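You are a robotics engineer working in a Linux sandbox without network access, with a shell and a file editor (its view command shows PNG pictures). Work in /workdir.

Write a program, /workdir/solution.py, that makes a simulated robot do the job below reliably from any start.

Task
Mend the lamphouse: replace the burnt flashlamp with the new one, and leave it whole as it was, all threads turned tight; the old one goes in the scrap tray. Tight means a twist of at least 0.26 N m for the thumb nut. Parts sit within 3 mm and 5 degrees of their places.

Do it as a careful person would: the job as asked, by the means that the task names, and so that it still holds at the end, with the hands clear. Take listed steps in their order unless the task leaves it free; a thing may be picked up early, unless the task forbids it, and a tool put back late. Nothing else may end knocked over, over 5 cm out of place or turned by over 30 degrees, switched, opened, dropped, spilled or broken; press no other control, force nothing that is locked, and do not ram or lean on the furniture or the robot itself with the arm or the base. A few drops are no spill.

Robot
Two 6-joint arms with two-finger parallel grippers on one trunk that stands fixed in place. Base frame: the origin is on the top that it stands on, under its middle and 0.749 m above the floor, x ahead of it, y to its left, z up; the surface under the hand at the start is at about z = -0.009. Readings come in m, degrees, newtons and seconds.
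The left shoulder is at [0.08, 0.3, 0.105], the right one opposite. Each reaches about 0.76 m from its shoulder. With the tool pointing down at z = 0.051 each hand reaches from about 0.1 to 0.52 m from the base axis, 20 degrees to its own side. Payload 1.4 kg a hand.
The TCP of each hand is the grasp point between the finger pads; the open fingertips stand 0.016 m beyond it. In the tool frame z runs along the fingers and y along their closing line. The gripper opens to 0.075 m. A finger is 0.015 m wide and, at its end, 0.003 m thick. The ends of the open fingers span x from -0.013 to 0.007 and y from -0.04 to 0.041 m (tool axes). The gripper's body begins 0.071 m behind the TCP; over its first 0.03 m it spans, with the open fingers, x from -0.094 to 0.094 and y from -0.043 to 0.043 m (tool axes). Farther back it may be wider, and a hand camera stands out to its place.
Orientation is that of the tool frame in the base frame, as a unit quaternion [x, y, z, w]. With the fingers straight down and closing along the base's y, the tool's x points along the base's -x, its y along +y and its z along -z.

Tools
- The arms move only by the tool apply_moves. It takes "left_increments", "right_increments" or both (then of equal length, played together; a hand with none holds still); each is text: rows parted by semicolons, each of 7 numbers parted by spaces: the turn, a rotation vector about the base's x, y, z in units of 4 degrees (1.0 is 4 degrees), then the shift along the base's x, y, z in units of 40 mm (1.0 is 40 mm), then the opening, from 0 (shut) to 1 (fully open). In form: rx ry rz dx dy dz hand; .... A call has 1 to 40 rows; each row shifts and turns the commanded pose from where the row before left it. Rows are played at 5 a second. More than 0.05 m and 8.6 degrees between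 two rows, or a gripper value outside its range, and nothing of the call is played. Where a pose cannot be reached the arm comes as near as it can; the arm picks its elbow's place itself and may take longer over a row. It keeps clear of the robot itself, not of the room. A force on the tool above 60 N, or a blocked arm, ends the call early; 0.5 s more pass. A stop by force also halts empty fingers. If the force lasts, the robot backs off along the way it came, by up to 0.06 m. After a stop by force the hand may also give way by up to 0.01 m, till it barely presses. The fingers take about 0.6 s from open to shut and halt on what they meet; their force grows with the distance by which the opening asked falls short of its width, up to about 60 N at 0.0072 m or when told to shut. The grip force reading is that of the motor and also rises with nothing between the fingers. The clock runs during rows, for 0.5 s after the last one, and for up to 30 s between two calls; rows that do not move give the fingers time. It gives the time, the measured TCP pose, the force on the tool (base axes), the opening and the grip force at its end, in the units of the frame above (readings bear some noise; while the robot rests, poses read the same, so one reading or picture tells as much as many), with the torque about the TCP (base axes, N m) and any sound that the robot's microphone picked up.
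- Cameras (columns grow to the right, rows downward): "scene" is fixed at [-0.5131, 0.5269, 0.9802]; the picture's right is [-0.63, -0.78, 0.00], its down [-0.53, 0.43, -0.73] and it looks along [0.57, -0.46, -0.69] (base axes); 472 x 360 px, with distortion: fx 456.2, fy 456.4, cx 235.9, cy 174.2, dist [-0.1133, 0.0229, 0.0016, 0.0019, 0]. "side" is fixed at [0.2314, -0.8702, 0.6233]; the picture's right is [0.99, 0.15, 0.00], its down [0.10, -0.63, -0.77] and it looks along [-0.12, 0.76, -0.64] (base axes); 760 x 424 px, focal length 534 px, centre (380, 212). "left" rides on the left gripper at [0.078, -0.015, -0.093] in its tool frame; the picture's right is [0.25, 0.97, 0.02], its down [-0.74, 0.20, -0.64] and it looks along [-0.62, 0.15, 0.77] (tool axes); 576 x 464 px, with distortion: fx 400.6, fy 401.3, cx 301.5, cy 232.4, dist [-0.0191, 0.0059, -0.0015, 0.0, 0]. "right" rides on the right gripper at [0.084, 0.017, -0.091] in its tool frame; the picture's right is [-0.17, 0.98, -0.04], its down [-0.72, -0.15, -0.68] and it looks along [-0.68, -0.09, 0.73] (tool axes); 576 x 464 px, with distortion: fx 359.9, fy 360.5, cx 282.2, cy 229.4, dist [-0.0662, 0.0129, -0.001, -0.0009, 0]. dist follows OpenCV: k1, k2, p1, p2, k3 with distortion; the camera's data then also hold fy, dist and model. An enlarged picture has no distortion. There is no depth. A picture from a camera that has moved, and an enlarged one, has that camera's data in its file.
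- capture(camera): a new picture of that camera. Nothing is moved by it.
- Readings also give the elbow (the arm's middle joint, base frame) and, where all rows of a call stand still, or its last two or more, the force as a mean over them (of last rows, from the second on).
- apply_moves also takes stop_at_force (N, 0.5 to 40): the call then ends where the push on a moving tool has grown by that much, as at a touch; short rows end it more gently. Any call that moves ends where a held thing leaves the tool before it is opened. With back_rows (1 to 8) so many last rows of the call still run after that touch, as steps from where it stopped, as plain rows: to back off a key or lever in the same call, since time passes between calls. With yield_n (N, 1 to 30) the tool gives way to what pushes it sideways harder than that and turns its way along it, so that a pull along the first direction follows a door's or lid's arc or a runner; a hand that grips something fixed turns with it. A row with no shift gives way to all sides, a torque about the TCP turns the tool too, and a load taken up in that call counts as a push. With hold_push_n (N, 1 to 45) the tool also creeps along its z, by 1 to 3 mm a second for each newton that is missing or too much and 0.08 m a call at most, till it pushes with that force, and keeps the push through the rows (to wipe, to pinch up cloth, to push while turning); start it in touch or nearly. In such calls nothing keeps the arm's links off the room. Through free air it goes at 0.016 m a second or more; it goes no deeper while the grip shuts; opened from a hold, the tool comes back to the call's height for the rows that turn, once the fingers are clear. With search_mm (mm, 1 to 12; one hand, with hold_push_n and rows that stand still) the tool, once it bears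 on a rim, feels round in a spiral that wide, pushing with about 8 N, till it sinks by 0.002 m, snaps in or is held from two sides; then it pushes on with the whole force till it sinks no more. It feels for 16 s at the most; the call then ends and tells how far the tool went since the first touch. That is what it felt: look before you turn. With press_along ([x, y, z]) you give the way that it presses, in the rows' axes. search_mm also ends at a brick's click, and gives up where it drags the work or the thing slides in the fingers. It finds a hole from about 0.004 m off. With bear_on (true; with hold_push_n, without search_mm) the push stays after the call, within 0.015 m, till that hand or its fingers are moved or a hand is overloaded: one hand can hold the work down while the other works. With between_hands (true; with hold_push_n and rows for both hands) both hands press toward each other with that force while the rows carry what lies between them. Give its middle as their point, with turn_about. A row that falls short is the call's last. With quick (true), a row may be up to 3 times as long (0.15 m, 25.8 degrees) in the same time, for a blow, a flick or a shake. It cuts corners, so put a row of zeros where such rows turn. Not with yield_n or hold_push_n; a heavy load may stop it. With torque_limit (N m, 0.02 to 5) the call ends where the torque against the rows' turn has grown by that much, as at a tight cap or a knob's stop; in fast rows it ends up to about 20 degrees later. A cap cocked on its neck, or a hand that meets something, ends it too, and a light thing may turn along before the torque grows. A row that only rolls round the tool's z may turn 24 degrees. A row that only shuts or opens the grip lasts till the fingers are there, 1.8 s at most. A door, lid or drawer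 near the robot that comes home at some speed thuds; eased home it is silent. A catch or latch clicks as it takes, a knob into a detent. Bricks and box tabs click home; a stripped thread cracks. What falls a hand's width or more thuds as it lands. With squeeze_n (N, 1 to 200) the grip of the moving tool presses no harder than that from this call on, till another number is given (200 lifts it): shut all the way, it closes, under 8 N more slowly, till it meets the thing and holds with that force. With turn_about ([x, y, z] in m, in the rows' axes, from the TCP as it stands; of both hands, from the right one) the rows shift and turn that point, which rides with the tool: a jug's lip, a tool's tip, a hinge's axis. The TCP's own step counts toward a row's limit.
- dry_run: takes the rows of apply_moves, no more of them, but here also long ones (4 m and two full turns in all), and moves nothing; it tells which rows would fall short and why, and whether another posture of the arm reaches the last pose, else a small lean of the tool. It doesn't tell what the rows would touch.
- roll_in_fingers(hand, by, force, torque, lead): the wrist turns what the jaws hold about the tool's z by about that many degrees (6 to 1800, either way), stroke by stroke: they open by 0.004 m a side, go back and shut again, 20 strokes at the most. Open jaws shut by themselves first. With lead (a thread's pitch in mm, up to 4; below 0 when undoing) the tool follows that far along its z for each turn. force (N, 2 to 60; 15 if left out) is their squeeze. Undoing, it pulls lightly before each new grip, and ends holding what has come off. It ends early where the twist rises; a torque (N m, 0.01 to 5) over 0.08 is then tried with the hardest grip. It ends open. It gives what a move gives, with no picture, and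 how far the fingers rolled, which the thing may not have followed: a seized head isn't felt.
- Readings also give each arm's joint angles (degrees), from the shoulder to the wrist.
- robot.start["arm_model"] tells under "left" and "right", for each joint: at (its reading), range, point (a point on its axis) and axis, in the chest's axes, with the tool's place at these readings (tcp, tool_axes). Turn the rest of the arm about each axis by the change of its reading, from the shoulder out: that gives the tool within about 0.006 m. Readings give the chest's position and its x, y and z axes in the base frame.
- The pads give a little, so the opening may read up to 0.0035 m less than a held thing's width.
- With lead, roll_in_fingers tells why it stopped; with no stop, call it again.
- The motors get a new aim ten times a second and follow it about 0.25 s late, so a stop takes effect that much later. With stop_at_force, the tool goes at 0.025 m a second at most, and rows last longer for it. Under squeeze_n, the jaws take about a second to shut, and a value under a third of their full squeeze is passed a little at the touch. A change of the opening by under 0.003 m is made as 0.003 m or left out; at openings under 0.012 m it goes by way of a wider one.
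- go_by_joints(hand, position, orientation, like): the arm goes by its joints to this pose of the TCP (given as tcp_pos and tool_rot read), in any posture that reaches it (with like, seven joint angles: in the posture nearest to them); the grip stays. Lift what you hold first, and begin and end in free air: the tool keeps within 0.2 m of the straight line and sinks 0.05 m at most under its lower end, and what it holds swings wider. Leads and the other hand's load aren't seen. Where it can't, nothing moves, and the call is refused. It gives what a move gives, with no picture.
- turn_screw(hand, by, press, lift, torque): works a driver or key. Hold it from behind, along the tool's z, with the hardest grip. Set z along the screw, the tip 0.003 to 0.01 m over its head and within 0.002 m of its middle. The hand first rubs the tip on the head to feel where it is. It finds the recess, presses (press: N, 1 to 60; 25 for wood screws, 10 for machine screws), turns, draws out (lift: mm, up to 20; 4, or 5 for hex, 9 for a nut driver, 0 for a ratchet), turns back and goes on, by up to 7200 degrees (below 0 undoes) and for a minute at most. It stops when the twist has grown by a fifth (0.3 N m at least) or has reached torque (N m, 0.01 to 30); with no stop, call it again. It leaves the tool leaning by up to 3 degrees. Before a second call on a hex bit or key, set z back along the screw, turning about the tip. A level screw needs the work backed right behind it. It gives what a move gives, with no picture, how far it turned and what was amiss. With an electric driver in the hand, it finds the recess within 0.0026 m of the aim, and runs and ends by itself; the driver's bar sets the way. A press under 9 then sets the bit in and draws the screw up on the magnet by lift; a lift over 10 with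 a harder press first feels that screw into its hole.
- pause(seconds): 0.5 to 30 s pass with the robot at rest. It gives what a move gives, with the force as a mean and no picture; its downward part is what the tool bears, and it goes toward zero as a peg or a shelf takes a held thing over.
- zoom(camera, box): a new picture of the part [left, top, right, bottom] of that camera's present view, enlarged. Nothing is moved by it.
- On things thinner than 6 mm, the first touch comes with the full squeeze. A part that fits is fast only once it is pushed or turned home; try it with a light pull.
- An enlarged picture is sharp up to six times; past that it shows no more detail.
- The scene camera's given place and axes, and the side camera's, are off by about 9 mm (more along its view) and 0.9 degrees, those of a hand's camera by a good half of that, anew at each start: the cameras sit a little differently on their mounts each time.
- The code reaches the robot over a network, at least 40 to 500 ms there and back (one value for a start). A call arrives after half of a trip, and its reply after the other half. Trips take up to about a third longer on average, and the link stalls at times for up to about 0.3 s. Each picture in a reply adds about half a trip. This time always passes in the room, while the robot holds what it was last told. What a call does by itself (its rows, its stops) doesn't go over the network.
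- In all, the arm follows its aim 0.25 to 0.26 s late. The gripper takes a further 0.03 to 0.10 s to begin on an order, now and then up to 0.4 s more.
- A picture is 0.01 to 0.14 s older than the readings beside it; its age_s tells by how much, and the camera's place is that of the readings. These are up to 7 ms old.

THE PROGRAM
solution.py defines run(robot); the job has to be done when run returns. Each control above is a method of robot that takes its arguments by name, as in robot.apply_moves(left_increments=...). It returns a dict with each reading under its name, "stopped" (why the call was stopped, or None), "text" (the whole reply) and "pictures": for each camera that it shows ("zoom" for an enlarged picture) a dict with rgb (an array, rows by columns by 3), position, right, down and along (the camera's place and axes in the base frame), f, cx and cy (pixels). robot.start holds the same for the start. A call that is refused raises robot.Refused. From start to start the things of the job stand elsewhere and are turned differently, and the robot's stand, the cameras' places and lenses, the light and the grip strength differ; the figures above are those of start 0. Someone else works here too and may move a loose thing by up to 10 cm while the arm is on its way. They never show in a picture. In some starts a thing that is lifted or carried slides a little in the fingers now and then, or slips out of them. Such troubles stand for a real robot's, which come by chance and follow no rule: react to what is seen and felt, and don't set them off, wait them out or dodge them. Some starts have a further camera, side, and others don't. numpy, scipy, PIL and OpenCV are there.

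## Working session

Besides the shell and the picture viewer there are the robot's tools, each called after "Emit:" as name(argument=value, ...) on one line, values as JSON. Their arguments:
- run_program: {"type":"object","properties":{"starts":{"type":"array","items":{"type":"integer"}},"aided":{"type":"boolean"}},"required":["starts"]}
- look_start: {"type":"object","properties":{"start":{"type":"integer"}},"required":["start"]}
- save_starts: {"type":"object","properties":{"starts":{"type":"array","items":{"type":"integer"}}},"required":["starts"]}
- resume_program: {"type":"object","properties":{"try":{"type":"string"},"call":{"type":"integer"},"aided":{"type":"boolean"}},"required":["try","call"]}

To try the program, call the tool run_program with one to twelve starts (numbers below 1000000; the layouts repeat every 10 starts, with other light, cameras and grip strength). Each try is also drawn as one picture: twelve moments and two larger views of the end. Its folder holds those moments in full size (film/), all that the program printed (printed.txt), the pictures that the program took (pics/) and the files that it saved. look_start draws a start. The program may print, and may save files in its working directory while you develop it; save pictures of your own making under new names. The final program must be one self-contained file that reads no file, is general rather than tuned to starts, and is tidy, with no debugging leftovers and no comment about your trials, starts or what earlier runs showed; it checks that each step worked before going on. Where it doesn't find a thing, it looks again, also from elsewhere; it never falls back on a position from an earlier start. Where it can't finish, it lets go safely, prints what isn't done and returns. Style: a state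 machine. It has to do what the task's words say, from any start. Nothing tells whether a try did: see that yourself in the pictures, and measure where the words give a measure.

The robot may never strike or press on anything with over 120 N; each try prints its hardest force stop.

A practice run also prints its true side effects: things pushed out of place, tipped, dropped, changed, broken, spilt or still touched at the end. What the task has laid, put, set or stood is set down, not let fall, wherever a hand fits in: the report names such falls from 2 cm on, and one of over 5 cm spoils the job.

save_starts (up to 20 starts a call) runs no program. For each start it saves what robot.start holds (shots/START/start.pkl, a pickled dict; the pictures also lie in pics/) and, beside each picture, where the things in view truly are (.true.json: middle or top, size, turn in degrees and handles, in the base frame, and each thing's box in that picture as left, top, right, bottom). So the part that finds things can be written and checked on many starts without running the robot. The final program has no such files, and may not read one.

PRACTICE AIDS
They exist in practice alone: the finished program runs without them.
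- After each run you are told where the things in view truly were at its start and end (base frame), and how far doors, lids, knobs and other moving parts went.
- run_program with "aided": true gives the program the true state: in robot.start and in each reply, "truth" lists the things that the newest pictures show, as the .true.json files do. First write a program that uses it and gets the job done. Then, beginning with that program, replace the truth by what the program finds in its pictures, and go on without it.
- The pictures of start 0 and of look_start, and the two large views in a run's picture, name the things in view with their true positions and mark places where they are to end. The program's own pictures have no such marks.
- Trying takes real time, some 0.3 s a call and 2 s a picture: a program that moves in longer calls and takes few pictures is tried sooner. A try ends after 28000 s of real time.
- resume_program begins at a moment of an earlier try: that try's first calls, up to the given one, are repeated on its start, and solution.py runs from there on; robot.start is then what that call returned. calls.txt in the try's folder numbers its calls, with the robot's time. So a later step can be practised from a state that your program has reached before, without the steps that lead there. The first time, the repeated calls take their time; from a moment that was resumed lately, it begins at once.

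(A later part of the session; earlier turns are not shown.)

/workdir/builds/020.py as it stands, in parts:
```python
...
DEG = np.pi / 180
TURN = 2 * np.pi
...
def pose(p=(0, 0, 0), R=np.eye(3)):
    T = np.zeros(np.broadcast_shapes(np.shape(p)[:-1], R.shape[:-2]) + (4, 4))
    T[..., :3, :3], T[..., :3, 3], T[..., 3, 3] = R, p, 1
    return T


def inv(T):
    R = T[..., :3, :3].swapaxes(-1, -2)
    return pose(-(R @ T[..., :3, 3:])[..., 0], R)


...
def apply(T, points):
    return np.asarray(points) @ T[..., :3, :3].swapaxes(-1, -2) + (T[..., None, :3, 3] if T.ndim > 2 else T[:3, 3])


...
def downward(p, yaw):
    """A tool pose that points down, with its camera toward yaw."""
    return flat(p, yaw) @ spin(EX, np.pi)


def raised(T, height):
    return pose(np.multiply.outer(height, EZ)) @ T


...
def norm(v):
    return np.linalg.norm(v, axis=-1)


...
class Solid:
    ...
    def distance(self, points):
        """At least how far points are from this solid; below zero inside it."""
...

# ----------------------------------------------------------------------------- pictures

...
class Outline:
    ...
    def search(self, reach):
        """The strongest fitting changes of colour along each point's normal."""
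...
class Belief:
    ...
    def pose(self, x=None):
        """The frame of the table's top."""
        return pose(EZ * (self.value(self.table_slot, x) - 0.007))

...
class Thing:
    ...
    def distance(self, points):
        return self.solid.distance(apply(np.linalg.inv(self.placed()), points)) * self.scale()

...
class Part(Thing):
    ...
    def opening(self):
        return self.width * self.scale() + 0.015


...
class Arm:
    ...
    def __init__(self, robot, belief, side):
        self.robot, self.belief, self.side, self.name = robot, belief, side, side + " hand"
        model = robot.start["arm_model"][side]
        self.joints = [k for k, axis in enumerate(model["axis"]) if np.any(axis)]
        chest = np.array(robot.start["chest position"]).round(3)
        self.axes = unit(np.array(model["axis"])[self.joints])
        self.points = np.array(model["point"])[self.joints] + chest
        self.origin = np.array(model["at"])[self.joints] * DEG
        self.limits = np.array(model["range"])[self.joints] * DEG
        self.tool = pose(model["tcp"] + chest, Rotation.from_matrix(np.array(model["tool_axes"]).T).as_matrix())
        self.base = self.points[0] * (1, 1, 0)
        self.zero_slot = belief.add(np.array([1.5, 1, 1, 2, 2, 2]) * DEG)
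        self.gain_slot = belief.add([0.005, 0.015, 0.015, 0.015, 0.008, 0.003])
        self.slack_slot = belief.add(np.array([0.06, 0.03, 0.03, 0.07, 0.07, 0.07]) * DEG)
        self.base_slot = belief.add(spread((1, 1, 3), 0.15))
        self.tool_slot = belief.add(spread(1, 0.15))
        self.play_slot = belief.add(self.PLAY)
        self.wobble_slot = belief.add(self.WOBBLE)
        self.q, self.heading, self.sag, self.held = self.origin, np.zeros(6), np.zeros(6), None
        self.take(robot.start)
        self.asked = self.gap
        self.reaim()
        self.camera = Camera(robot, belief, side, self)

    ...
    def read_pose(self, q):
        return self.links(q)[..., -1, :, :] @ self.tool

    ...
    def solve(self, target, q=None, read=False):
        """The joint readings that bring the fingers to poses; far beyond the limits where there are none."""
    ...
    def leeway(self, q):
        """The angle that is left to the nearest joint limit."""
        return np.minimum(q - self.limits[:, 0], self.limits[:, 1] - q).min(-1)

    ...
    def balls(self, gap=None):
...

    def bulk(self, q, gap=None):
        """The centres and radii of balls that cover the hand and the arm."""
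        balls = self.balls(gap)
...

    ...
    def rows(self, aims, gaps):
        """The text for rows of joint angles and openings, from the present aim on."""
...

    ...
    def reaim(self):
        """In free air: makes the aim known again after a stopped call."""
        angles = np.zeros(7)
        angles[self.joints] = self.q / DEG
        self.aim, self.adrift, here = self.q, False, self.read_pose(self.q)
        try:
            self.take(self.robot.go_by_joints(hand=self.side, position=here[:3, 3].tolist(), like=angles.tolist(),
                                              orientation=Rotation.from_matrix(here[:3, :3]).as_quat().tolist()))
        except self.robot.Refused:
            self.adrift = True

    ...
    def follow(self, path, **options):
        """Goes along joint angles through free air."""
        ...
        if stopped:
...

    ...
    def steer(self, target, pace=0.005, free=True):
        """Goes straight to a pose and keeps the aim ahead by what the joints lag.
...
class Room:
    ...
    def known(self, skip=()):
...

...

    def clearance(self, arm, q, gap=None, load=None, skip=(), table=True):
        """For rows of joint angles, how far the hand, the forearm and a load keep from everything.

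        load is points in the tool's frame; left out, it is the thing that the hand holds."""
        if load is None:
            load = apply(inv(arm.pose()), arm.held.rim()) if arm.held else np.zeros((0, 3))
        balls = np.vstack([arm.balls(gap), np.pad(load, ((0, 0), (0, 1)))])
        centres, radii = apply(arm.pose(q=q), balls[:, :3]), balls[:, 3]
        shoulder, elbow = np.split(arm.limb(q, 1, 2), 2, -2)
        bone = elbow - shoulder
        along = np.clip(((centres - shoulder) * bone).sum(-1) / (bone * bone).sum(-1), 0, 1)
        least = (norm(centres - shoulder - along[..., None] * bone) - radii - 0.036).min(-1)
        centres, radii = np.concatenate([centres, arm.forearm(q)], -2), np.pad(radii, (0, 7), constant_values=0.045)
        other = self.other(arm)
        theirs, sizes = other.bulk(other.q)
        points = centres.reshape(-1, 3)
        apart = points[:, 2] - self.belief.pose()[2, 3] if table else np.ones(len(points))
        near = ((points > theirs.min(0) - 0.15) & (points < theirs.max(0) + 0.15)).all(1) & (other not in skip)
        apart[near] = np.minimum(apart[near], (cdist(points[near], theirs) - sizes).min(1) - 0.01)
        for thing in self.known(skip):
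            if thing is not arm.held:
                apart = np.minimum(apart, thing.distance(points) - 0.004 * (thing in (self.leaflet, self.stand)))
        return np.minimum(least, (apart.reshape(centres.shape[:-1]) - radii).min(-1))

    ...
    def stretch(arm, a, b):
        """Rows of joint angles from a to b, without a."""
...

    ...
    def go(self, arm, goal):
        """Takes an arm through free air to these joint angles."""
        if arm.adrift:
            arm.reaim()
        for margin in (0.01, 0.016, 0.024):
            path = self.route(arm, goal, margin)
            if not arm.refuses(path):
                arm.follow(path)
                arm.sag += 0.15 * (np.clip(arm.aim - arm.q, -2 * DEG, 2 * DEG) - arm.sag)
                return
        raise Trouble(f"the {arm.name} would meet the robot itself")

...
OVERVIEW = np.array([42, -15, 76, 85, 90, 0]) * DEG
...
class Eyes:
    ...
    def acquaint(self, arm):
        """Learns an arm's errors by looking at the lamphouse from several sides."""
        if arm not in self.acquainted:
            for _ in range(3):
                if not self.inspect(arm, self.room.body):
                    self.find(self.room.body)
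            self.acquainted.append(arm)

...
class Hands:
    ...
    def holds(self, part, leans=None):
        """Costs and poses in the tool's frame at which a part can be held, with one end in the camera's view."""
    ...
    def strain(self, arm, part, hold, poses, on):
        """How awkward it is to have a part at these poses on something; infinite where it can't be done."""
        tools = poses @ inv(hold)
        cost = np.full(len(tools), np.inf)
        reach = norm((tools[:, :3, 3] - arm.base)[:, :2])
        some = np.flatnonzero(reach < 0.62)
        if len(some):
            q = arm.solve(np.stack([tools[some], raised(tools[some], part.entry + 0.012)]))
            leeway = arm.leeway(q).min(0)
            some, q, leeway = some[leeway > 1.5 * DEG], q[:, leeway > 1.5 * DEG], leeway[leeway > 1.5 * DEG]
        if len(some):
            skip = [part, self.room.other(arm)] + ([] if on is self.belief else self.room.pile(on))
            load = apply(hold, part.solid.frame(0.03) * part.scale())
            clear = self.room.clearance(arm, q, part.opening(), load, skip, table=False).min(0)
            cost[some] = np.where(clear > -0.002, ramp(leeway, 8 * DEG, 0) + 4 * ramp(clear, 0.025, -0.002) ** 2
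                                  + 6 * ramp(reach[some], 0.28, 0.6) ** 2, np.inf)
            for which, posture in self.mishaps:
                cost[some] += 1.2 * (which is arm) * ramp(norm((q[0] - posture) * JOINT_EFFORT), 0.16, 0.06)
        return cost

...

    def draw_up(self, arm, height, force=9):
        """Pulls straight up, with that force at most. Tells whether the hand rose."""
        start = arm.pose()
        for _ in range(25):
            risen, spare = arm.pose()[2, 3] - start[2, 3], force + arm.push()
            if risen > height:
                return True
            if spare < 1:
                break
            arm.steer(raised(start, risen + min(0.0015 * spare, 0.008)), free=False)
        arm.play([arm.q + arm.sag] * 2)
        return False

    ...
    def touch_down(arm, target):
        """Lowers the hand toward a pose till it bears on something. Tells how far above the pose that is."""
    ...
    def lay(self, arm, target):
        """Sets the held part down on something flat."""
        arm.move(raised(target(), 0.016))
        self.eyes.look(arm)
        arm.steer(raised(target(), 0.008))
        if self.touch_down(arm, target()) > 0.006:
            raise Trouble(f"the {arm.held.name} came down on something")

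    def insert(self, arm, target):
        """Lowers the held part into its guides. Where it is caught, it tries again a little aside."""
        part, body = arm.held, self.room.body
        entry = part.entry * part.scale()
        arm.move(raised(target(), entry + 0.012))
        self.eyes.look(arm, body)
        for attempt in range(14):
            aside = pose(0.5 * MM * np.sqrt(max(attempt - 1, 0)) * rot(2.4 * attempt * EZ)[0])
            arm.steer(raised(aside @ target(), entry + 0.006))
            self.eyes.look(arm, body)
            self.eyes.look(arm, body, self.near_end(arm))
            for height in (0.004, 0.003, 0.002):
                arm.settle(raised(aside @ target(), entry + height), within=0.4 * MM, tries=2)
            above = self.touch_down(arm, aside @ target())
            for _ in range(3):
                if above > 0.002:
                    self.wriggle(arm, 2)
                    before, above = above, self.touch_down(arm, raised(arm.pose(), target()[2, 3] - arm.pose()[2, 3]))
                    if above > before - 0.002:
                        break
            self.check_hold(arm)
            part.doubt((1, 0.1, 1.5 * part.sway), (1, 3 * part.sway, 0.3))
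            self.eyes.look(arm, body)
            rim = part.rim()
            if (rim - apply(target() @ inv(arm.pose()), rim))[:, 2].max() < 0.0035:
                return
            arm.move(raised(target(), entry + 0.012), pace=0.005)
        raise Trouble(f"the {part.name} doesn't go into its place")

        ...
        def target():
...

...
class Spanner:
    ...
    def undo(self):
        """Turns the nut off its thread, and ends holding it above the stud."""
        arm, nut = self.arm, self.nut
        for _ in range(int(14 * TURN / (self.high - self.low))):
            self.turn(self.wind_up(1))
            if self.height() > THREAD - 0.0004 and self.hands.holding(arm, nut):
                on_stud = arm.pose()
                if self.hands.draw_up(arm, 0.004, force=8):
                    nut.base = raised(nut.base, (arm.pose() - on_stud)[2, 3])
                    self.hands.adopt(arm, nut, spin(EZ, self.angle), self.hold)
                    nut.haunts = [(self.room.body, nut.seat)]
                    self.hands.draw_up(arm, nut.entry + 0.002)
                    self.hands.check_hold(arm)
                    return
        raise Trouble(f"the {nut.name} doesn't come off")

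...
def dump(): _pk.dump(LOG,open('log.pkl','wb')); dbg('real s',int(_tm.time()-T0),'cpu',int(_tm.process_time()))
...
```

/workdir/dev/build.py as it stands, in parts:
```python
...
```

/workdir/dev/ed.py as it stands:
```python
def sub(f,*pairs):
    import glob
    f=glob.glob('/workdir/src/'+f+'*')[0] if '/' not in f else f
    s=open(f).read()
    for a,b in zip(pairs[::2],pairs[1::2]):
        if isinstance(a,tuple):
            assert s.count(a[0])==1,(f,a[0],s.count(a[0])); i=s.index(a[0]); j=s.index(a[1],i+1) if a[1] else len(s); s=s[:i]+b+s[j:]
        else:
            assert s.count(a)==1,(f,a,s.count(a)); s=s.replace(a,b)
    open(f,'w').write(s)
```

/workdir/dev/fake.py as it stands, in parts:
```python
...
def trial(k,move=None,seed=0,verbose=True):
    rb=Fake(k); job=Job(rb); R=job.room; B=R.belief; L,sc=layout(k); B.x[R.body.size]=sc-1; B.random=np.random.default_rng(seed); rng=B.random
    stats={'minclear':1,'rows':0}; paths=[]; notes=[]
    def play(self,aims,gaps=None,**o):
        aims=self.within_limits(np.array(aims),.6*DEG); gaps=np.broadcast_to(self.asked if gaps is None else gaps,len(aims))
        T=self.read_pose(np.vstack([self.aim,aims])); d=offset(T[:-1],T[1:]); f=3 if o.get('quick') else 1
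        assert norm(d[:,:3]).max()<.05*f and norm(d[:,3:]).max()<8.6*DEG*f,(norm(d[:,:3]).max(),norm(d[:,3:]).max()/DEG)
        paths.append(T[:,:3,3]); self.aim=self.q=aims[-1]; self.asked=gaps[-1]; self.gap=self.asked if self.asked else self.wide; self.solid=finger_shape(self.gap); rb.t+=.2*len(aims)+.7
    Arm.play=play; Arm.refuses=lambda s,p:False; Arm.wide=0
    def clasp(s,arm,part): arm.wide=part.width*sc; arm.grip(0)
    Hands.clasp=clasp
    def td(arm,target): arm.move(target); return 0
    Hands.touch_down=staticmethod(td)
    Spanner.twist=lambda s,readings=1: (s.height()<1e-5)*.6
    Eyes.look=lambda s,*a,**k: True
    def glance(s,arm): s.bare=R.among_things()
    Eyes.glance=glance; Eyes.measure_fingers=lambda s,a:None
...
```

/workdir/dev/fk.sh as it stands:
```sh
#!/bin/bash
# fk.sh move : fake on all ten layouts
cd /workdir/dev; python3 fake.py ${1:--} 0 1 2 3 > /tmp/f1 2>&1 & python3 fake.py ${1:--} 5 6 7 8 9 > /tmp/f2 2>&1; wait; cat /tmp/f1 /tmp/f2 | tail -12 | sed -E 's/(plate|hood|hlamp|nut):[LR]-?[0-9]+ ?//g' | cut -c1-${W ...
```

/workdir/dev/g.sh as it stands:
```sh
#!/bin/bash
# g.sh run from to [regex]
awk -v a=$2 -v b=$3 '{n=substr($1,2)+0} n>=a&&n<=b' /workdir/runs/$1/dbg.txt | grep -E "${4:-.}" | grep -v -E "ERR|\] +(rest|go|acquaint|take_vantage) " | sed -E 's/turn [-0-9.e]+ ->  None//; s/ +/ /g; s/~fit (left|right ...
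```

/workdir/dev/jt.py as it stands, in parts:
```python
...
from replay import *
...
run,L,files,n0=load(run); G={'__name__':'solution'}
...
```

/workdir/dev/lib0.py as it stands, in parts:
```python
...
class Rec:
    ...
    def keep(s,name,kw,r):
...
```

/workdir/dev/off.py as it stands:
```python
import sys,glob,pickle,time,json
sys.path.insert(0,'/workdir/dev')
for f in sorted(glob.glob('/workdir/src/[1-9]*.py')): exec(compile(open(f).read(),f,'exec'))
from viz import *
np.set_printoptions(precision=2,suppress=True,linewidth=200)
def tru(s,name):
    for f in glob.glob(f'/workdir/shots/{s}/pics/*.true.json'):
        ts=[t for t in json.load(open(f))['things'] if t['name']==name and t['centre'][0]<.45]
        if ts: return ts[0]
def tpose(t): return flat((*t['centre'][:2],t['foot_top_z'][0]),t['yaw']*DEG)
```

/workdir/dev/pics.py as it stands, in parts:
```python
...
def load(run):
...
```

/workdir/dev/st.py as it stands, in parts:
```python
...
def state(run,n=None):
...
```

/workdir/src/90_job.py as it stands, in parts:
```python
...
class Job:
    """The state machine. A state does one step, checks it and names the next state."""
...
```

```bash
cd /workdir; W=170 dev/g.sh 020_start57 325 375 | head -60; python3 dev/tt.py 020_start57 burnt 325 375; W=170 dev/g.sh 020_start62 585 615 "" | head -30
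```

```text
[327] touch_down R -> 0.0007327 push 5.0 off [-2.9 -1.1 -0.5 0.3 -0.9 0. ]
[327] release R reflector_hood
[331] ~ 0.76 z=2.5 d=9.4mm/0.7 | hood=0.76/31
[331] ===== 7 lay the burnt flashlamp in the scrap tray failures 0 scale 1.025
[331] bring burnt_flashlamp scrap_tray
[331] pick R burnt_flashlamp
[331] straddle R burnt_flashlamp
[331] approach R burnt_flashlamp
[334] ~ 0.80 z=1.9 d=1.3mm/0.3 | house=0.77/94 hlamp=0.87/22
[336] ~ 0.84 z=1.1 d=0.6mm/0.1 | house=0.86/82 hlamp=0.78/26
[337] settle R -> [ 0.2 -0.5 0.8 -0.1 0.1 0.2]
[339] ~ 0.82 z=1.0 d=0.2mm/0.0 | house=0.83/93 hlamp=0.80/32
[340] settle R -> [ 0.3 0.3 0.2 0.4 0.2 -0.1]
[341] clasp R burnt_flashlamp -> gap 9.4 of 10.2
[341] adopt R burnt_flashlamp -> hold [-6.7 0. -7.8 0. 0.2 0. ] q [78.9 32.1 81.3 66.1 91.1 1. ]
[344] draw_up R 0.011 -> True push -1.4
[345] ~ 0.92 z=1.0 d=0.6mm/0.2 | hlamp=0.92/17
[345] place R scrap_tray
[345] approach R scrap_tray
[348] ~ 0.97 z=0.5 d=0.2mm/0.2 | hlamp=0.97/33
[348] ~ 0.78 z=1.7 d=1.6mm/0.1 | tray=0.78/16
[348] lay R
[350] ~ 0.94 z=0.7 d=0.1mm/0.3 | hlamp=0.94/33
[353] touch_down R -> 0.006138 push 7.2 off [-0.3 -0.4 -6.1 0.2 -0.2 0.1]
[353] TROUBLE the burnt flashlamp came down on something
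[353] ===== 7 lay the burnt flashlamp in the scrap tray failures 1 scale 1.024
[353] back_off L
[354] back_off R
[355] bring burnt_flashlamp scrap_tray
[355] place R scrap_tray
[355] approach R scrap_tray
[358] ~ 0.96 z=0.6 d=0.1mm/0.1 | hlamp=0.96/33
[358] ~ 0.98 z=3.4 d=2.0mm/0.2 | tray=0.98/16
[358] lay R
[360] ~ 0.92 z=0.2 d=0.1mm/0.1 | hlamp=0.92/33
[363] touch_down R -> 0.00451 push 6.0 off [ 0.1 1.1 -4.5 0. 0.1 0.4]
[363] release R burnt_flashlamp
[367] ~ 0.87 z=1.9 d=1.2mm/0.2 | tray=0.99/19 hlamp=0.80/38
[367] ===== 8 fit the new flashlamp failures 0 scale 1.025
[367] bring new_flashlamp lamphouse
[369] pick L new_flashlamp
[369] straddle L new_flashlamp
[369] approach L new_flashlamp
[372] ~ 0.79 z=3.7 d=1.4mm/0.5 | radle=0.81/60 hlamp=0.78/53
[374] ~ 0.76 z=2.1 d=0.7mm/0.1 | radle=0.75/66 hlamp=0.78/54
[375] settle L -> [ 1.1 -1.4 -0.1 0.2 0.2 0.3]
325 ((135, 62, 40), -103.0, 10) gaps 59.6 34.7
342 ((135, 61, 43), -102.0, 10) gaps 59.6 9.4
343 ((135, 62, 49), -103.0, 10) gaps 59.6 9.4
344 ((135, 62, 55), -103.0, 10) gaps 59.6 9.4
346 ((135, 62, 55), -102.0, 10) gaps 59.6 9.4
347 ((206, -234, 47), -93.0, 10) gaps 59.6 9.3
349 ((208, -233, 18), -92.0, 10) gaps 59.6 9.3
351 ((208, -234, 7), -93.0, 10) gaps 59.6 9.3
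352 ((208, -234, 6), -93.0, 10) gaps 59.6 9.3
355 ((207, -235, 52), -93.0, 10) gaps 74.6 9.3
357 ((208, -233, 49), 88.0, 10) gaps 74.6 9.3
359 ((207, -235, 20), 87.0, 10) gaps 74.6 9.3
361 ((209, -236, 9), 87.0, 10) gaps 74.6 9.3
362 ((208, -237, 6), 87.0, 10) gaps 74.6 9.3
363 ((209, -236, 6), 87.0, 10) gaps 74.6 9.3
365 ((208, -236, 1), 86.0, 16) gaps 74.6 25.5
[586] ~ 0.84 z=2.3 d=0.8mm/0.3 | house=0.89/39 hood=0.53/5 plate=0.79/56 nut=0.81/22
[586] let_go -> 0.001329 
[586] ===== 12 screw on the second thumb nut failures 0 scale 1.048
[586] bring second_thumb_nut lamphouse
[588] pick R second_thumb_nut
[588] straddle R second_thumb_nut
[588] approach R second_thumb_nut
[591] ~ 0.94 z=0.2 d=0.1mm/0.0 | nut=0.94/22
[593] ~ 0.91 z=0.2 d=0.2mm/0.0 | nut=0.91/23
[593] settle R -> [-0.1 -1.2 -2.1 0.1 0. 0.1]
[595] ~ 0.98 z=1.1 d=0.4mm/0.0 | nut=0.98/24
[599] ! apply_moves {'right hand out of reach, approached as far as the arm can': "row 1 (row 1: the arm would meet the robot's body; short by 0.004 m and 1.0 degrees)"}
[599] TROUBLE the right hand was stopped: out of reach
[599] ===== 12 screw on the second thumb nut failures 1 scale 1.048
[599] back_off L
[600] back_off R
[602] bring second_thumb_nut lamphouse
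[602] pick R second_thumb_nut
[602] straddle R second_thumb_nut
[602] approach R second_thumb_nut
[606] ~ 0.95 z=1.3 d=1.2mm/0.1 | nut=0.95/22
[608] ~ 0.97 z=0.5 d=0.2mm/0.1 | nut=0.97/23
[608] settle R -> [-0.2 -1.1 -0.5 -0.1 -0.2 0. ]
[610] ~ 0.83 z=1.0 d=0.4mm/0.0 | nut=0.83/24
[614] settle R -> [ 2.4 0.1 0.6 0.2 0.5 -0.2]
[615] clasp R second_thumb_nut -> gap 26.6 of 28.7
[615] adopt R second_thumb_nut -> hold [ -2.6 0. -22.8 0. 0.5 -0. ] q [ 38.9 -10.1 139.9 50. 89.2 11.3]
```

```bash
cd /workdir/dev; python3 jt.py 020_start53 221 225; python3 jt.py 020_start62 592 600;  cat > /tmp/a.py <<'E'
import sys; sys.path.insert(0,'/workdir/dev')
from st import *
D=np.pi/180
for run,n,side in (('020_start60',590,1),('020_start62',599,1),('020_start62',614,1)):
    G,job=state(run,n); a=job.room.arms[side]; L=pickle.load(open(f'/workdir/runs/{run}/log.pkl','rb')); r=L[n][2]
    q=np.array(r[a.side+'_joint angles'])[a.joints]*D
    c,rad=a.bulk(q,r[a.side+'_finger_gap']); d=job.room.stand.distance(c)-rad
    print(run,q/D,r[a.side+'_tcp_pos'],[v for k,v in r.items() if 'allow' in k]); nb=len(a.balls())
    for k in np.argsort(d)[:7]: print('  ',k,nb,round(d[k]*1000),c[k]*1000,a.balls()[k]*1000 if k<nb else '')
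E
python3 /tmp/a.py
```

```text
221 l daim [ 0.00  0.00  0.00  0.00  0.00  0.00] dq [ 0.04 -0.07  0.04 -0.00  0.11  0.16] lead [ 0.19 -0.22 -1.69  1.09  0.27 -0.23] sag [ 0.19 -0.03 -0.11  0.09  0.03 -0.04]
222 l daim [-16.65  -0.22   2.24  -1.26  -0.24 223.43] dq [-16.71  -0.55   0.74  -0.43   0.15 222.90] lead [ 0.25  0.11 -0.18  0.26 -0.12  0.30]
223 l daim [-0.01 -0.18 -1.65  1.82 -0.00 -0.01] dq [-0.06 -0.02 -0.36  0.61  0.01  0.35] lead [ 0.31 -0.05 -1.47  1.47 -0.13 -0.06]
224 l daim [-0.11  0.02  1.36 -1.37  0.16  0.02] dq [-0.02 -0.03  0.29 -0.37 -0.00  0.09] lead [ 0.21  0.00 -0.40  0.46  0.04 -0.13]
225 l daim [-0.02 -0.03  0.29 -0.37 -0.00  0.09] dq [ 0.06  0.09  0.34 -0.32  0.00 -0.05] lead [ 0.14 -0.12 -0.45  0.41  0.03  0.01]
592 r daim [ 0.14  1.03  3.64 -4.66 -0.10 -0.04] dq [ 0.22  0.81  3.86 -4.73 -0.12 -0.12] lead [-0.60  0.28  0.94 -0.94 -0.04 -0.65] sag [-0.34  0.24  0.46 -0.61 -0.13 -0.30]
594 r daim [-0.16  1.17  3.17 -4.16  0.03 -0.25] dq [ 0.08  1.03  3.31 -4.32 -0.07  0.00] lead [-0.78  0.29  0.87 -0.80 -0.06 -0.80]
596 r daim [-0.30  0.40  0.63 -0.97  0.06 -0.19] dq [-0.14 -0.06  0.46 -0.61 -0.10  0.03] lead [-0.83  0.59  1.05 -1.11  0.04 -0.86]
597 r daim [-0.23  0.35  0.17 -0.36  0.12 -0.21] dq [-0.15  0.40  0.07 -0.06 -0.06 -0.38] lead [-0.91  0.54  1.14 -1.42  0.22 -0.69]
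598 r daim [-0.15 -0.35  0.10 -0.30  0.18  0.55] dq [-0.27  0.14 -0.03 -0.51  0.05  0.07] lead [-0.79  0.05  1.28 -1.20  0.35 -0.21]
599 r daim [ 0.79 -0.05 -1.28  1.20 -0.35  0.21] dq [-0.00  0.00 -0.00 -0.00 -0.00 -0.00] lead [ 0.00  0.00  0.00  0.00  0.00  0.00]
While trying to screw on the second thumb nut: the right hand was stopped: out of reach.
600 l daim [ 0.02 -0.68  0.73  0.40 -0.11  0.38] dq [ 0.24 -0.05  0.06 -0.02 -0.00  0.34] lead [-0.42  0.20 -0.18 -0.09  0.02 -0.56] sag [-0.18  0.16 -0.12 -0.11  0.02 -0.22]
020_start60 [  93.3  -20.7  147.6   51.8   86.9 -109.1] [0.0824, -0.1196, 0.0111] [[250.0, 0.0]]
   38 38 -65 [  58.2 -278.7  103.8] 
   39 38 -31 [  59.2 -297.4  153.2] 
   40 38 18 [  60.3 -316.1  202.5] 
   50 38 18 [  45.8 -101.4  177.8] 
   23 38 23 [  65.1 -165.3   44.2] [-38.   28.6 -28.   10. ]
   24 38 29 [ 100.3 -155.5   71.9] [ -2.   33.6 -56.   17. ]
   25 38 30 [  72.8 -167.4   72.1] [-32.   33.6 -56.   17. ]
020_start62 [  57.4  -25.8  149.9   55.1   89.3 -109.9] [0.1795, -0.1862, 0.0147] [[90.0, 0.0]]
   38 38 -66 [  71.4 -283.6  103.2] 
   39 38 -37 [  58.5 -303.   150.6] 
   40 38 10 [  45.7 -322.4  198. ] 
   23 38 27 [ 135.1 -212.1   46.7] [-38.   28.9 -28.   10. ]
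   26 38 29 [ 110.6 -210.2   74.7] [-62.  34. -56.  17.]
   25 38 29 [ 139.4 -218.7   74.7] [-32.  34. -56.  17.]
   27 38 31 [  80.9 -201.4   76.7] [-93.  34. -58.  17.]
020_start62 [ 38.7 -10.  140.   50.   89.1  11.3] [0.176, -0.1928, 0.0136] [[110.0, 0.0]]
   38 38 -66 [  76.2 -288.   103.2] 
   39 38 -32 [  68.7 -293.8  155.2] 
   40 38 20 [  61.2 -299.5  207.1] 
   37 38 30 [  86.2 -208.4  121.2] [  88.    23.8 -102.    24. ]
   24 38 49 [ 164.1 -163.4   74. ] [ -2.  34. -56.  17.]
   33 38 50 [ 176.5 -171.    97.9] [-10.  22. -80.  28.]
   21 38 56 [ 164. -169.   46.] [  0.   28.9 -28.   10. ]
```

```bash
cd /workdir; for d in runs/018* runs/020*; do echo -n "${d:5} "; awk '/===== 3/{f=1} /===== 5/{f=0} f&&/=====/{printf "| "} f&&/draw_up/{printf "%s%s ", substr($(NF-2),1,1), ($(NF-2)=="True"?$NF:"")}' $d/dbg.txt; echo -n " || "; awk '/===== 5/{f=1} f&&/draw_up/{printf "%s%s ", substr($(NF-2),1,1), ($(NF-2)=="True"?$NF:"")}' $d/dbg.txt; echo; done; grep -h "adopt.*lamp " runs/018*/dbg.txt runs/020*/dbg.txt | sed -E 's/.*adopt (.) ([a-z]+).*hold \[(.*)\] q.*/\2 \3/' | awk '{printf "%s:%s,%s  ", substr($1,1,1),$4,$6}'
```

```text
018_start34 | T-2.8 T-2.9 | T-6.2 T-6.9  || T-5.3 T-7.8 T-0.8 T-1.6 T-5.0 T-5.5 T-4.4 T-2.1 
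018_start40 | F T-3.7 T-3.0 | F F T0.7 T1.0  || T-4.3 T-1.2 T-3.6 T-4.3 T-2.0 T-5.2 T-2.4 T-2.3 
018_start41 | F T-2.5 T-2.6 | F F F T-7.0 F  || T-5.8 T-7.7 T-4.5 T-4.0 T-3.5 T-4.5 T1.3 T-4.1 
018_start42 | F F T-0.8 T-0.6 | F F T-2.9 T-4.9  || T-6.6 T-1.2 T-2.1 T-4.2 T-3.9 T-9.1 T-2.9 T-2.8 
018_start43 | F F F T-0.3 T1.0 | F F T-0.9 T-1.2  || T-1.9 T-7.5 T-4.7 T-1.2 T-5.2 T-2.4 T-2.6 T-2.2 
018_start44 | T-5.1 T-5.9 | T-3.8 T-2.6  || T-5.6 T-5.1 T1.6 T-3.5 T-7.4 T-3.4 T-2.7 T-4.6 
018_start45 | F T-4.8 T-4.8 | T-5.1 T-6.2  || T-5.8 T-6.5 T1.7 T-2.9 T-3.7 T-5.9 T-3.5 T-4.5 T-2.7 
018_start46 | T-3.4 T-3.0 | F T-5.0 T-4.3  || T-6.7 T-7.6 T-6.0 T-4.4 T-7.3 T-3.4 T-2.4 T-4.8 
018_start47 | F F T-4.5 T-6.2 | F T-4.8 T-5.9  || T-6.5 T-2.9 T-1.2 T-4.5 T-5.2 T-4.6 T-7.2 T-2.0 T-5.5 
018_start48 | F F T-4.6 T-4.6 | F F F T-1.2 T-1.2  || T-3.2 T-3.5 T-1.4 T-1.3 T-4.7 T-4.6 T-2.8 T-3.2 
018_start49 | T-5.4 T-5.9 | T-4.7 T-6.6  || F T-10.0 T-4.2 T-3.1 T-3.5 T-5.6 T-6.1 T-1.9 T-3.4 
018_start8 | F T-1.9 T-1.5 | F F F T-3.0 T-0.8  || T-5.6 T-4.9 T-0.2 T-2.5 T-2.2 T-4.7 T-2.6 T-1.2 
020_start50 | F T-4.5 T-4.7 | F T0.9 T1.7  || T-5.7 T-2.7 T-2.3 T-3.3 T-1.7 T-2.8 T-4.9 T-1.2 
020_start51 | F T-3.9 T-4.0 | F F F T-5.7 T-5.7  || T-8.0 T-7.4 T-2.8 T-4.2 T-8.0 T-7.9 T-2.7 T-4.4 
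020_start52 | F F T-3.1 T-0.3 | F F T-3.0 T-3.8  || T-5.7 T-4.6 T-2.0 T-2.2 T-4.7 T-5.3 T-2.7 T-2.9 
020_start53 | F F F F F F F F F F F F F | T-2.9 T-2.8 | F F T-7.0 T-8.3  || T-7.4 T-5.5 T-4.5 T-4.2 T-3.8 T-3.7 T-5.1 T-2.5 
020_start54 | T-1.5 T-5.1 | F T-2.4 T-2.6  || T-5.7 T-4.2 T-3.6 T-3.8 T-4.1 T-3.8 T-2.5 T-2.8 
020_start55 | F F T-2.1 T-2.7 | F T-4.3 T-5.4  || T-5.8 T-7.3 T-0.4 T-3.3 T-3.4 T-5.7 T-4.9 T-6.2 
020_start56 | T-3.9 T-4.4 | F F T-4.9 T-4.5  || F F T-11.9 T-8.4 T2.9 T-1.7 T-7.6 T-5.0 T-2.9 T-3.3 
020_start57 | F F T-3.4 T-2.0 | F T-1.0 T-0.8  || T-4.4 T-4.8 T-1.4 T-2.0 T-4.6 T-4.0 T-3.1 T-2.6 
020_start58 | F F T-5.4 T-7.1 | F F F T-4.7 T-4.0  || T-7.5 T-3.8 T0.9 T-4.8 T-4.9 T-5.1 T-2.9 T-2.2 
020_start59 | T-4.2 T-3.1 | T-5.0 T-4.2  || T-4.9 T-6.6 T-4.4 T-4.3 T-4.9 T-3.8 T-4.0 T-3.2 
020_start60 | F T-2.1 T-2.5 | F T-1.9 T-1.1  || T-7.1 T-5.2 T-2.5 T-3.8 T-4.4 T-4.0 T-1.7 T0.7 
020_start62 | F F T-5.0 T-2.0 | F F T-1.9 T-2.1  || T-1.6 T0.0 T-0.6 T-4.1 T-4.6 T-5.8 T-3.9 T-6.3 
b:-13.9,-7.9  n:-10.2,0.2  b:-10.8,-0.1  n:-10.6,8.2  b:-11.2,-0.1  n:-12.,-0.4  b:-12.8,0.  n:-9.9,0.1  b:-10.1,-0.1  n:-10.7,0.1  b:-13.9,-8.1  n:-10.5,0.  b:-11.1,0.1  n:-10.6,0.1  b:-13.4,-8.1  n:-9.,0.2  b:-11.9,0.  n:-10.2,0.1  n:-16.4,-24.  b:-12.2,0.2  n:-10.1,7.9  b:-11.1,0.  n:-10.,0.3  b:-11.1,-0.1  n:-11.4,8.1  b:-9.7,0.2  n:-11.8,-8.  b:-10.6,-0.  n:-11.4,0.  b:-11.1,-0.3  n:-9.3,-0.  b:-8.9,-7.3  n:-10.7,-0.3  b:-10.6,-7.5  n:-12.,0.  b:-12.,0.2  n:-10.6,0.1  b:-10.6,-8.  n:-8.9,-0.  b:-7.8,0.2  n:-11.1,-0.  b:-9.9,0.1  n:-11.7,7.6  b:-8.7,-0.1  n:-10.3,0.  b:-11.3,-0.1  n:-12.,-7.8  b:-9.8,-0.1  n:-8.6,0.2  
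```

```bash
cd /workdir; cat > dev/e9.py <<'E'
def run(robot):
    import pickle
    job=Job(robot); R=job.room; rng=np.random.default_rng(0); out=[]
    for arm in R.arms:
        risen = np.concatenate([arm.q[:1], OVERVIEW[1:]]); arm.asked=0.043
        arm.follow(R.stretch(arm, arm.q, risen))
    for arm in R.arms:
        n=0
        while n<450:
            way,reach,z,roll=rng.uniform((-115*DEG,.12,.005,-115*DEG),(115*DEG,.3,.09,115*DEG))
            T=lambda r,z:downward(arm.base+np.array([r*np.cos(way),r*np.sin(way),z]),way+np.pi+roll)
            q=arm.solve(np.array([T(reach+.03,.11),T(reach,z)]),read=True)
            if arm.leeway(q).min()<1*DEG: continue
            c=R.clearance(arm,q[1:],table=False)[0]
            if not 0<c<.05: continue
            n+=1
            try: r=robot.dry_run(**arm.rows(np.vstack([np.linspace(arm.aim,q[0],6)[1:],q[1]]),0.043))
            except robot.Refused as e: print(e); continue
            out.append((arm.side,q[1],{k:v for k,v in r.items() if 'short' in k}))
    pickle.dump(out,open('out.pkl','wb'))
E
python3 dev/build.py dev/e9.py
```

```text
built for run 21
```

Emit:
run_program(starts=[4], aided=true)

```text
start 4: the program ran to its end; ended at 126 s after 907 calls; force stops 0; side effects: none; picture: runs/021_start4/film.png
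truly, at the start (base frame, m): 
truly, at the end (base frame, m): lamphouse body middle [0.217, 0.112, 0.035], turned -97.0 degrees; new flashlamp middle [0.277, 0.337, 0.015], turned 78.0 degrees; reflector hood middle [0.217, 0.112, 0.042], turned -97.0 degrees; clamp plate middle [0.217, 0.112, 0.064], turned -97.0 degrees; thumb nut middle [0.226, 0.192, 0.071], turned 100.0 degrees; thumb nut middle [0.208, 0.031, 0.071], turned 137.0 degrees; lamp cradle middle [0.277, 0.338, 0.006], turned -102.0 degrees; scrap tray middle [0.189, -0.206, 0.009], turned -94.0 degrees; leaflet middle [0.389, 0.035, 0.129], turned -100.0 degrees
```

```bash
cd /workdir/dev; cat > t23.py <<'E'
from off import *
import re
from collections import Counter
out=pickle.load(open('/workdir/runs/021_start4/out.pkl','rb'))
class F:
    class Refused(Exception): pass
    start=pickle.load(open('/workdir/shots/4/start.pkl','rb'))
    def capture(s,camera): return {'pictures':s.start['pictures']}
    def go_by_joints(s,**k): return s.start
R=Job(F()).room
txt=[str(list(o[2].values())) for o in out]
print(Counter(re.sub(r'[\d.]+ m and [\d.]+','',t)[:150] for t in txt).most_common(12))
rows=[]
for (side,q,r),t in zip(out,txt):
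    a=R.arms[side=='right']; c,rad=a.bulk(q,.043); nb=len(a.balls()); keep=np.r_[:nb,nb+6:nb+13]
    d=(R.stand.distance(c)-rad)[keep]; k=d.argmin()
    rows.append((R.clearance(a,q[None],.043,table=False)[0]*1000,d[k]*1000,keep[k],*c[keep[k]]*1000,bool(re.search(r"row [\d, ]*6 \(",t)),bool(r),*q/DEG))
rows=np.array(rows); np.set_printoptions(precision=0)
for lo in range(0,50,5):
    m=(rows[:,0]>=lo)&(rows[:,0]<lo+5); print(lo,m.sum(),rows[m,6].sum(),rows[m,7].sum())
print(rows[(rows[:,6]>0)&(rows[:,0]>10)][:50])
E
python3 t23.py
```

```text
[('[]', 858), ('["row 5, 6 (row 5: the arm would meet the robot\'s body; short by  degrees; another posture of the arm reaches the last pose)"]', 16), ('["row 6 (row 6: the arm would meet the robot\'s body; short by  degrees; no clear posture reaches the last pose from here; it does with the tool turned', 11), ('["row 6 (row 6: the arm would meet the robot\'s body; short by  degrees; no clear posture reaches the last pose from here)"]', 9), ('["row 5, 6 (row 5: the arm would meet the robot\'s body; short by  degrees; no clear posture reaches the last pose from here; it does with the tool tur', 3), ('["row 5 (row 5: the arm would meet the robot\'s body; short by  degrees; another posture of the arm reaches the last pose)"]', 2), ('["row 6 (row 6: the arm would meet the robot\'s body; short by  degrees; another posture of the arm reaches the last pose)"]', 1)]
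0 57 16.0 16.0
5 59 6.0 7.0
10 70 6.0 7.0
15 85 6.0 6.0
20 86 4.0 4.0
25 65 1.0 1.0
30 70 0.0 0.0
35 79 0.0 0.0
40 159 0.0 0.0
45 163 0.0 0.0
[[  20.   24.    0.   77.  403.   53.    1.    1.  -65.  -29.  139.   70.   90.  -57.]
 [  21.   25.   14.   78.  189.   54.    1.    1.   63.  -28.  138.   69.   90.   66.]
 [  10.   14.   50.  -51.   87.  245.    1.    1.  117.  -15.  128.   67.   90.  -27.]
 [  11.   15.    0.   25.  399.   45.    1.    1.  -83.  -36.  144.   72.   90.  -90.]
 [  13.   17.   50.  -47.   91.  177.    1.    1.  117.  -11.  141.   49.   90.  -62.]
 [  17.   21.   24.   -6.   88.  138.    1.    1.  121.  -16.  129.   67.   90.  -71.]
 [  18.   22.   24.  -26.   85.  143.    1.    1.  123.  -15.  127.   68.   90.  -81.]
 [  19.   23.    0.   91.  398.   52.    1.    1.  -59.  -28.  139.   69.   90.  -52.]
 [  13.   17.   24.  -18.   81.  139.    1.    1.  121.  -16.  128.   67.   90.  -86.]
 [  22.   26.    2.   -8.  177.   57.    1.    1.  123.  -16.  134.   63.   90.  -35.]
 [  14.   18.   21.   -6. -179.   52.    1.    1.  122.  -14.  141.   53.   90.  -42.]
 [  20.   24.    0.   44. -190.   54.    1.    1.   82.  -28.  139.   69.   90.   64.]
 [  13.   17.   14.   39. -397.   46.    1.    1.  -83.  -31.  142.   69.   90.  -65.]
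 [  18.   22.   18.    1. -170.   49.    1.    1.  119.  -14.  137.   57.   90.  -41.]
 [  19.   23.   50.  -63.  -96.  220.    1.    1.  121.  -14.  133.   61.   90.  -50.]
 [  27.   31.   21.   -8. -165.   67.    1.    1.  125.  -13.  137.   56.   90.  -59.]
 [  19.   23.   50.  -67.  -96.  182.    1.    1.  122.  -10.  139.   51.   90.  -28.]]
```

```bash
cd /workdir; python3 - <<'E'
exec(open('/workdir/dev/ed.py').read())
sub('60', """        for thing in self.known(skip):
            if thing is not arm.held:
                apart = np.minimum(apart, thing.distance(points) - 0.004 * (thing in (self.leaflet, self.stand)))
""","""        berths = {self.leaflet: 0.004, self.stand: 0.02 * (radii > 0)}
        apart = apart.reshape(centres.shape[:-1])
        for thing in self.known([*skip, arm.held]):
            apart = np.minimum(apart, thing.distance(points).reshape(apart.shape) - berths.get(thing, 0))
""",
"return np.minimum(least, (apart.reshape(centres.shape[:-1]) - radii).min(-1))","return np.minimum(least, (apart - radii).min(-1))",
"""                arm.follow(path)
                arm.sag""","""                arm.follow(path)
                arm.reaim()
                arm.sag""")
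sub('50', '''        """In free air: makes the aim known again after a stopped call."""
        angles = np.zeros(7)
        angles[self.joints] = self.q / DEG
        self.aim, self.adrift, here = self.q, False, self.read_pose(self.q)
''','''        """In free air: tells the robot the aim anew, as stops and rows that fall short set its own one off."""
        angles = np.zeros(7)
        angles[self.joints] = self.aim / DEG
        self.adrift, here = False, self.read_pose(self.aim)
''',
"        self.asked = self.gap\n        self.reaim()","        self.aim, self.asked = self.q, self.gap\n        self.reaim()")
sub('80', """            if (rim - apply(target() @ inv(arm.pose()), rim))[:, 2].max() < 0.0035:
""","""            miss = rim - apply(target() @ inv(arm.pose()), rim)
            if miss[:, 2].max() < 0.0035 and norm(miss[:, :2]).max() < 0.0055:
""",
"""        for _ in range(3):
            if self.draw_up(arm, free - arm.pose()[2, 3], force=12):""","""        for force in (12, 15, 18):
            if self.draw_up(arm, free - arm.pose()[2, 3], force):""",
"def draw_up(self, arm, height, force=9):","def draw_up(self, arm, height, force):",
"if self.touch_down(arm, target()) > 0.006:","if self.touch_down(arm, target()) > 0.0075:",
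"arm.steer(raised(target(), 0.008))","arm.steer(raised(target(), 0.01))")
sub('85', """        arm, nut = self.arm, self.nut
        for _ in range(int(14""","""        arm, nut, pull = self.arm, self.nut, 7
        for _ in range(int(14""",
"""                on_stud = arm.pose()
                if self.hands.draw_up(arm, 0.004, force=8):""","""                on_stud, pull = arm.pose(), min(pull + 1.5 * (self.high - self.low) / TURN, 15)
                if self.hands.draw_up(arm, 0.004, pull):""",
"self.hands.draw_up(arm, nut.entry + 0.002)","self.hands.draw_up(arm, nut.entry + 0.002, pull + 3)")
E
grep -n "reaim\|adrift" src/*.py; python3 dev/build.py dev/hooks.py; cd dev; ./fk.sh 2>&1 | tail -30
```

```text
src/50_arm.py:39:        self.reaim()
src/50_arm.py:183:                self.aim, self.adrift = self.q, True
src/50_arm.py:192:    def reaim(self):
src/50_arm.py:196:        self.adrift, here = False, self.read_pose(self.aim)
src/50_arm.py:201:            self.adrift = True
src/60_room.py:150:        if arm.adrift:
src/60_room.py:151:            arm.reaim()
src/60_room.py:156:                arm.reaim()
src/85_spanner.py:89:        if arm.adrift:
src/85_spanner.py:90:            arm.reaim()
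src/85_spanner.py:102:        elif sense * (end - self.angle) < 4 * DEG or self.arm.adrift or not self.hands.holding(self.arm, self.nut):
built for run 22
  File "/workdir/src/60_room.py", line 169, in rest
    self.go(arm, goal)
    ~~~~~~~^^^^^^^^^^^
  File "/workdir/src/60_room.py", line 155, in go
    arm.follow(path)
    ~~~~~~~~~~^^^^^^
  File "/workdir/src/50_arm.py", line 222, in follow
    stopped = self.play(np.vstack([aims, path[-1] + self.sag]), **options)
  File "/workdir/dev/fake.py", line 23, in play
    assert norm(d[:,:3]).max()<.05*f and norm(d[:,3:]).max()<8.6*DEG*f,(norm(d[:,:3]).max(),norm(d[:,3:]).max()/DEG)
           ^^^^^^^^^^^^^^^^^^^^^^^^^^^^^^^^^^^^^^^^^^^^^^^^^^^^^^^^^^^
AssertionError: (np.float64(0.09229967440943944), np.float64(43.05678487292289))
```

```bash
cd /workdir; sed -i 's/    Arm.play=play; Arm.refuses/    Arm.reaim=lambda s:setattr(s,"adrift",False); Arm.play=play; Arm.refuses/' dev/fake.py; cd dev; ./fk.sh 2>&1 | tail -30; SLIP=1 ./fk.sh
```

```text
0 None 0 ok sim 900s cpu 39s clear 12 rows 1228 strokeR250 strokeL195 route right c=12 rows=31 2.4s 
1 None 1 ok sim 842s cpu 28s clear -3 rows 862 route left c=-3 rows=7 0.4s strokeL105 strokeL260 route left c=-1 rows=13 0.6s route left c=2 rows=35 0.7s route left c=0 rows=18 0.6s route left c=0 rows=15 0.6s
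2 None 2 ok sim 905s cpu 45s clear 1 rows 1093 strokeR175 strokeR205 route right c=16 rows=41 2.8s route left c=8 rows=31 2.5s route left c=1 rows=22 1.0s route left c=2 rows=24 1.4s route left c=15 rows=27 3.2s route right c=16 rows=33 2.2s route right c=22 rows=31 2.4s 
3 None 3 ok sim 871s cpu 31s clear 6 rows 1021 strokeL155 strokeL250 
5 None 5 ok sim 852s cpu 31s clear 10 rows 1010 strokeL190 strokeL250 route left c=27 rows=37 2.2s 
6 None 6 ok sim 806s cpu 30s clear 10 rows 902 strokeL240 strokeL250 
7 None 7 ok sim 1005s cpu 31s clear 5 rows 978 strokeL60 strokeL255 
8 None 8 ok sim 840s cpu 30s clear 11 rows 908 strokeL200 strokeL245 route left c=11 rows=29 2.2s 
9 None 9 ok sim 810s cpu 26s clear 12 rows 904 strokeL245 strokeL250 
0 None 0 ok sim 1102s cpu 51s clear 12 rows 1554 braceL45/42mm braceR40/45mm strokeR250 strokeL195 route right c=12 rows=36 2.1s route right c=15 rows=26 2.2s braceR55/37mm braceL45/42mm braceR55/37mm braceL45/42mm braceR55/37mm
1 None 1 ok sim 973s cpu 39s clear -1 rows 1256 braceL110/23mm strokeL105 strokeL260 route left c=-1 rows=34 0.6s route left c=2 rows=36 0.9s braceL110/22mm braceL110/23mm
2 None 2 ok sim 1153s cpu 57s clear 1 rows 1709 braceL70/36mm braceR50/52mm strokeR175 strokeR205 route left c=1 rows=25 1.0s route left c=15 rows=27 2.5s braceR50/52mm braceL65/36mm braceR50/52mm braceL70/36mm braceR50/52mm
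3 None 3 ok sim 1106s cpu 52s clear 6 rows 1589 braceL55/44mm braceR65/43mm strokeL155 strokeL250 braceR65/43mm braceL60/38mm braceR65/43mm braceL55/38mm braceR65/43mm
5 None 5 ok sim 1108s cpu 52s clear 11 rows 1602 braceL50/40mm braceR60/29mm strokeL190 strokeL250 route right c=11 rows=34 2.8s route right c=15 rows=30 3.0s route left c=14 rows=28 2.2s braceR50/36mm braceL50/40mm braceR50/36mm braceL50/40mm braceR50/36mm
6 None 6 ok sim 1068s cpu 49s clear 6 rows 1541 braceL55/61mm braceR60/51mm strokeL240 strokeL250 route left c=15 rows=34 2.0s braceR65/51mm braceL60/44mm braceR60/51mm braceL60/44mm braceR60/51mm
7 None 7 ok sim 1158s cpu 43s clear 5 rows 1409 braceL55/50mm strokeL60 strokeL255 braceL55/50mm braceL55/50mm
8 None 8 ok sim 1100s cpu 53s clear 8 rows 1583 braceL60/47mm braceR55/43mm strokeL200 strokeL245 route right c=8 rows=30 3.0s route right c=15 rows=28 2.3s braceR55/43mm braceL60/46mm braceR55/43mm braceL60/47mm braceR55/43mm
9 None 9 ok sim 1085s cpu 40s clear 12 rows 1608 braceL75/56mm braceR55/54mm strokeL245 strokeL250 braceR55/54mm braceL60/58mm braceR55/54mm braceL60/59mm braceR55/54mm
```

```bash
cd /workdir; python3 - <<'E'
exec(open('/workdir/dev/ed.py').read())
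sub('60', """        berths = {self.leaflet: 0.004, self.stand: 0.02 * (radii > 0)}
""","""        berths = {self.leaflet: 0.004, self.stand: 0.004 + shy * (radii > 0)}
""",
"skip=(), table=True):","skip=(), table=True, shy=0.0):",
'''        load is points in the tool's frame; left out, it is the thing that the hand holds."""''',
'''        load is points in the tool's frame; left out, it is the thing that the hand holds. The robot's
        own stand counts as nearer by shy."""''')
sub('80', "clear = self.room.clearance(arm, q, part.opening(), load, skip, table=False).min(0)",
"clear = self.room.clearance(arm, q, part.opening(), load, skip, False, 0.018 * (on is self.belief)).min(0)")
E
python3 dev/build.py dev/hooks.py; cd dev; ./fk.sh 2>&1 | tail -30; ./fk.sh tray; ./fk.sh cradle
```

```text
built for run 22
0 None 0 ok sim 895s cpu 34s clear 12 rows 1249 strokeR250 strokeL210 
1 None 1 ok sim 800s cpu 23s clear 10 rows 865 strokeL255 strokeL260 
2 None 2 ok sim 920s cpu 41s clear 10 rows 1317 strokeR250 strokeL190 route left c=12 rows=28 2.6s route left c=15 rows=28 2.1s 
3 None 3 ok sim 845s cpu 28s clear 6 rows 998 strokeL200 strokeL260 route left c=20 rows=42 2.2s 
5 None 5 ok sim 831s cpu 31s clear 10 rows 1005 strokeL240 strokeL250 route left c=26 rows=34 2.3s route left c=19 rows=39 2.0s 
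6 None 6 ok sim 833s cpu 30s clear 8 rows 1015 strokeL240 strokeL250 
7 None 7 ok sim 847s cpu 29s clear 0 rows 963 route left c=0 rows=11 0.5s strokeL185 route left c=0 rows=6 0.1s strokeL255 route left c=17 rows=28 2.1s 
8 None 8 ok sim 829s cpu 27s clear 11 rows 888 strokeL235 strokeL245 
9 None 9 ok sim 810s cpu 21s clear 12 rows 902 strokeL245 strokeL250 
0 tray 0 ok sim 894s cpu 31s clear 12 rows 1240 strokeR250 strokeL210 
1 tray 1 ok sim 800s cpu 24s clear 11 rows 869 strokeL255 strokeL260 
2 tray 2 ok sim 917s cpu 38s clear 9 rows 1306 strokeR250 strokeL190 route right c=14 rows=35 2.4s route left c=12 rows=29 2.2s 
3 tray 3 ok sim 849s cpu 30s clear 12 rows 995 strokeL200 strokeL260 
5 tray 5 ok sim 831s cpu 30s clear 10 rows 1004 strokeL240 strokeL250 route left c=26 rows=35 2.2s 
6 tray 6 ok sim 841s cpu 33s clear 12 rows 1052 strokeL240 strokeL250 
7 tray 7 ok sim 851s cpu 31s clear 0 rows 981 route left c=0 rows=11 0.6s strokeL185 route left c=0 rows=6 0.3s strokeL255 route right c=9 rows=28 3.1s route right c=15 rows=26 2.4s 
8 tray 8 ok sim 858s cpu 32s clear 11 rows 1013 strokeL235 strokeL245 
9 tray 9 ok sim 813s cpu 19s clear 12 rows 897 strokeL245 strokeL250 
0 cradle 0 ok sim 887s cpu 36s clear 12 rows 1219 strokeR250 strokeL210 route left c=15 rows=39 2.0s route left c=19 rows=30 3.1s 
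1 cradle 1 ok sim 816s cpu 26s clear 11 rows 946 strokeL255 strokeL260 
2 cradle 2 ok sim 924s cpu 36s clear 10 rows 1338 strokeR250 strokeL190 route left c=12 rows=29 2.0s route right c=15 rows=32 2.2s 
3 cradle 3 ok sim 817s cpu 25s clear 9 rows 857 strokeL200 strokeL260 route left c=19 rows=31 2.2s 
5 cradle 5 ok sim 822s cpu 28s clear 10 rows 959 strokeL240 strokeL250 
6 cradle 6 ok sim 833s cpu 29s clear 10 rows 1013 strokeL240 strokeL250 
7 cradle 7 ok sim 858s cpu 32s clear 0 rows 1018 route left c=0 rows=11 0.6s strokeL185 route left c=0 rows=6 0.1s strokeL255 route right c=7 rows=29 2.7s route right c=15 rows=31 2.1s 
8 cradle 8 ok sim 839s cpu 27s clear 11 rows 936 strokeL235 strokeL245 
9 cradle 9 ok sim 794s cpu 20s clear 7 rows 825 strokeL245 strokeL250 
```

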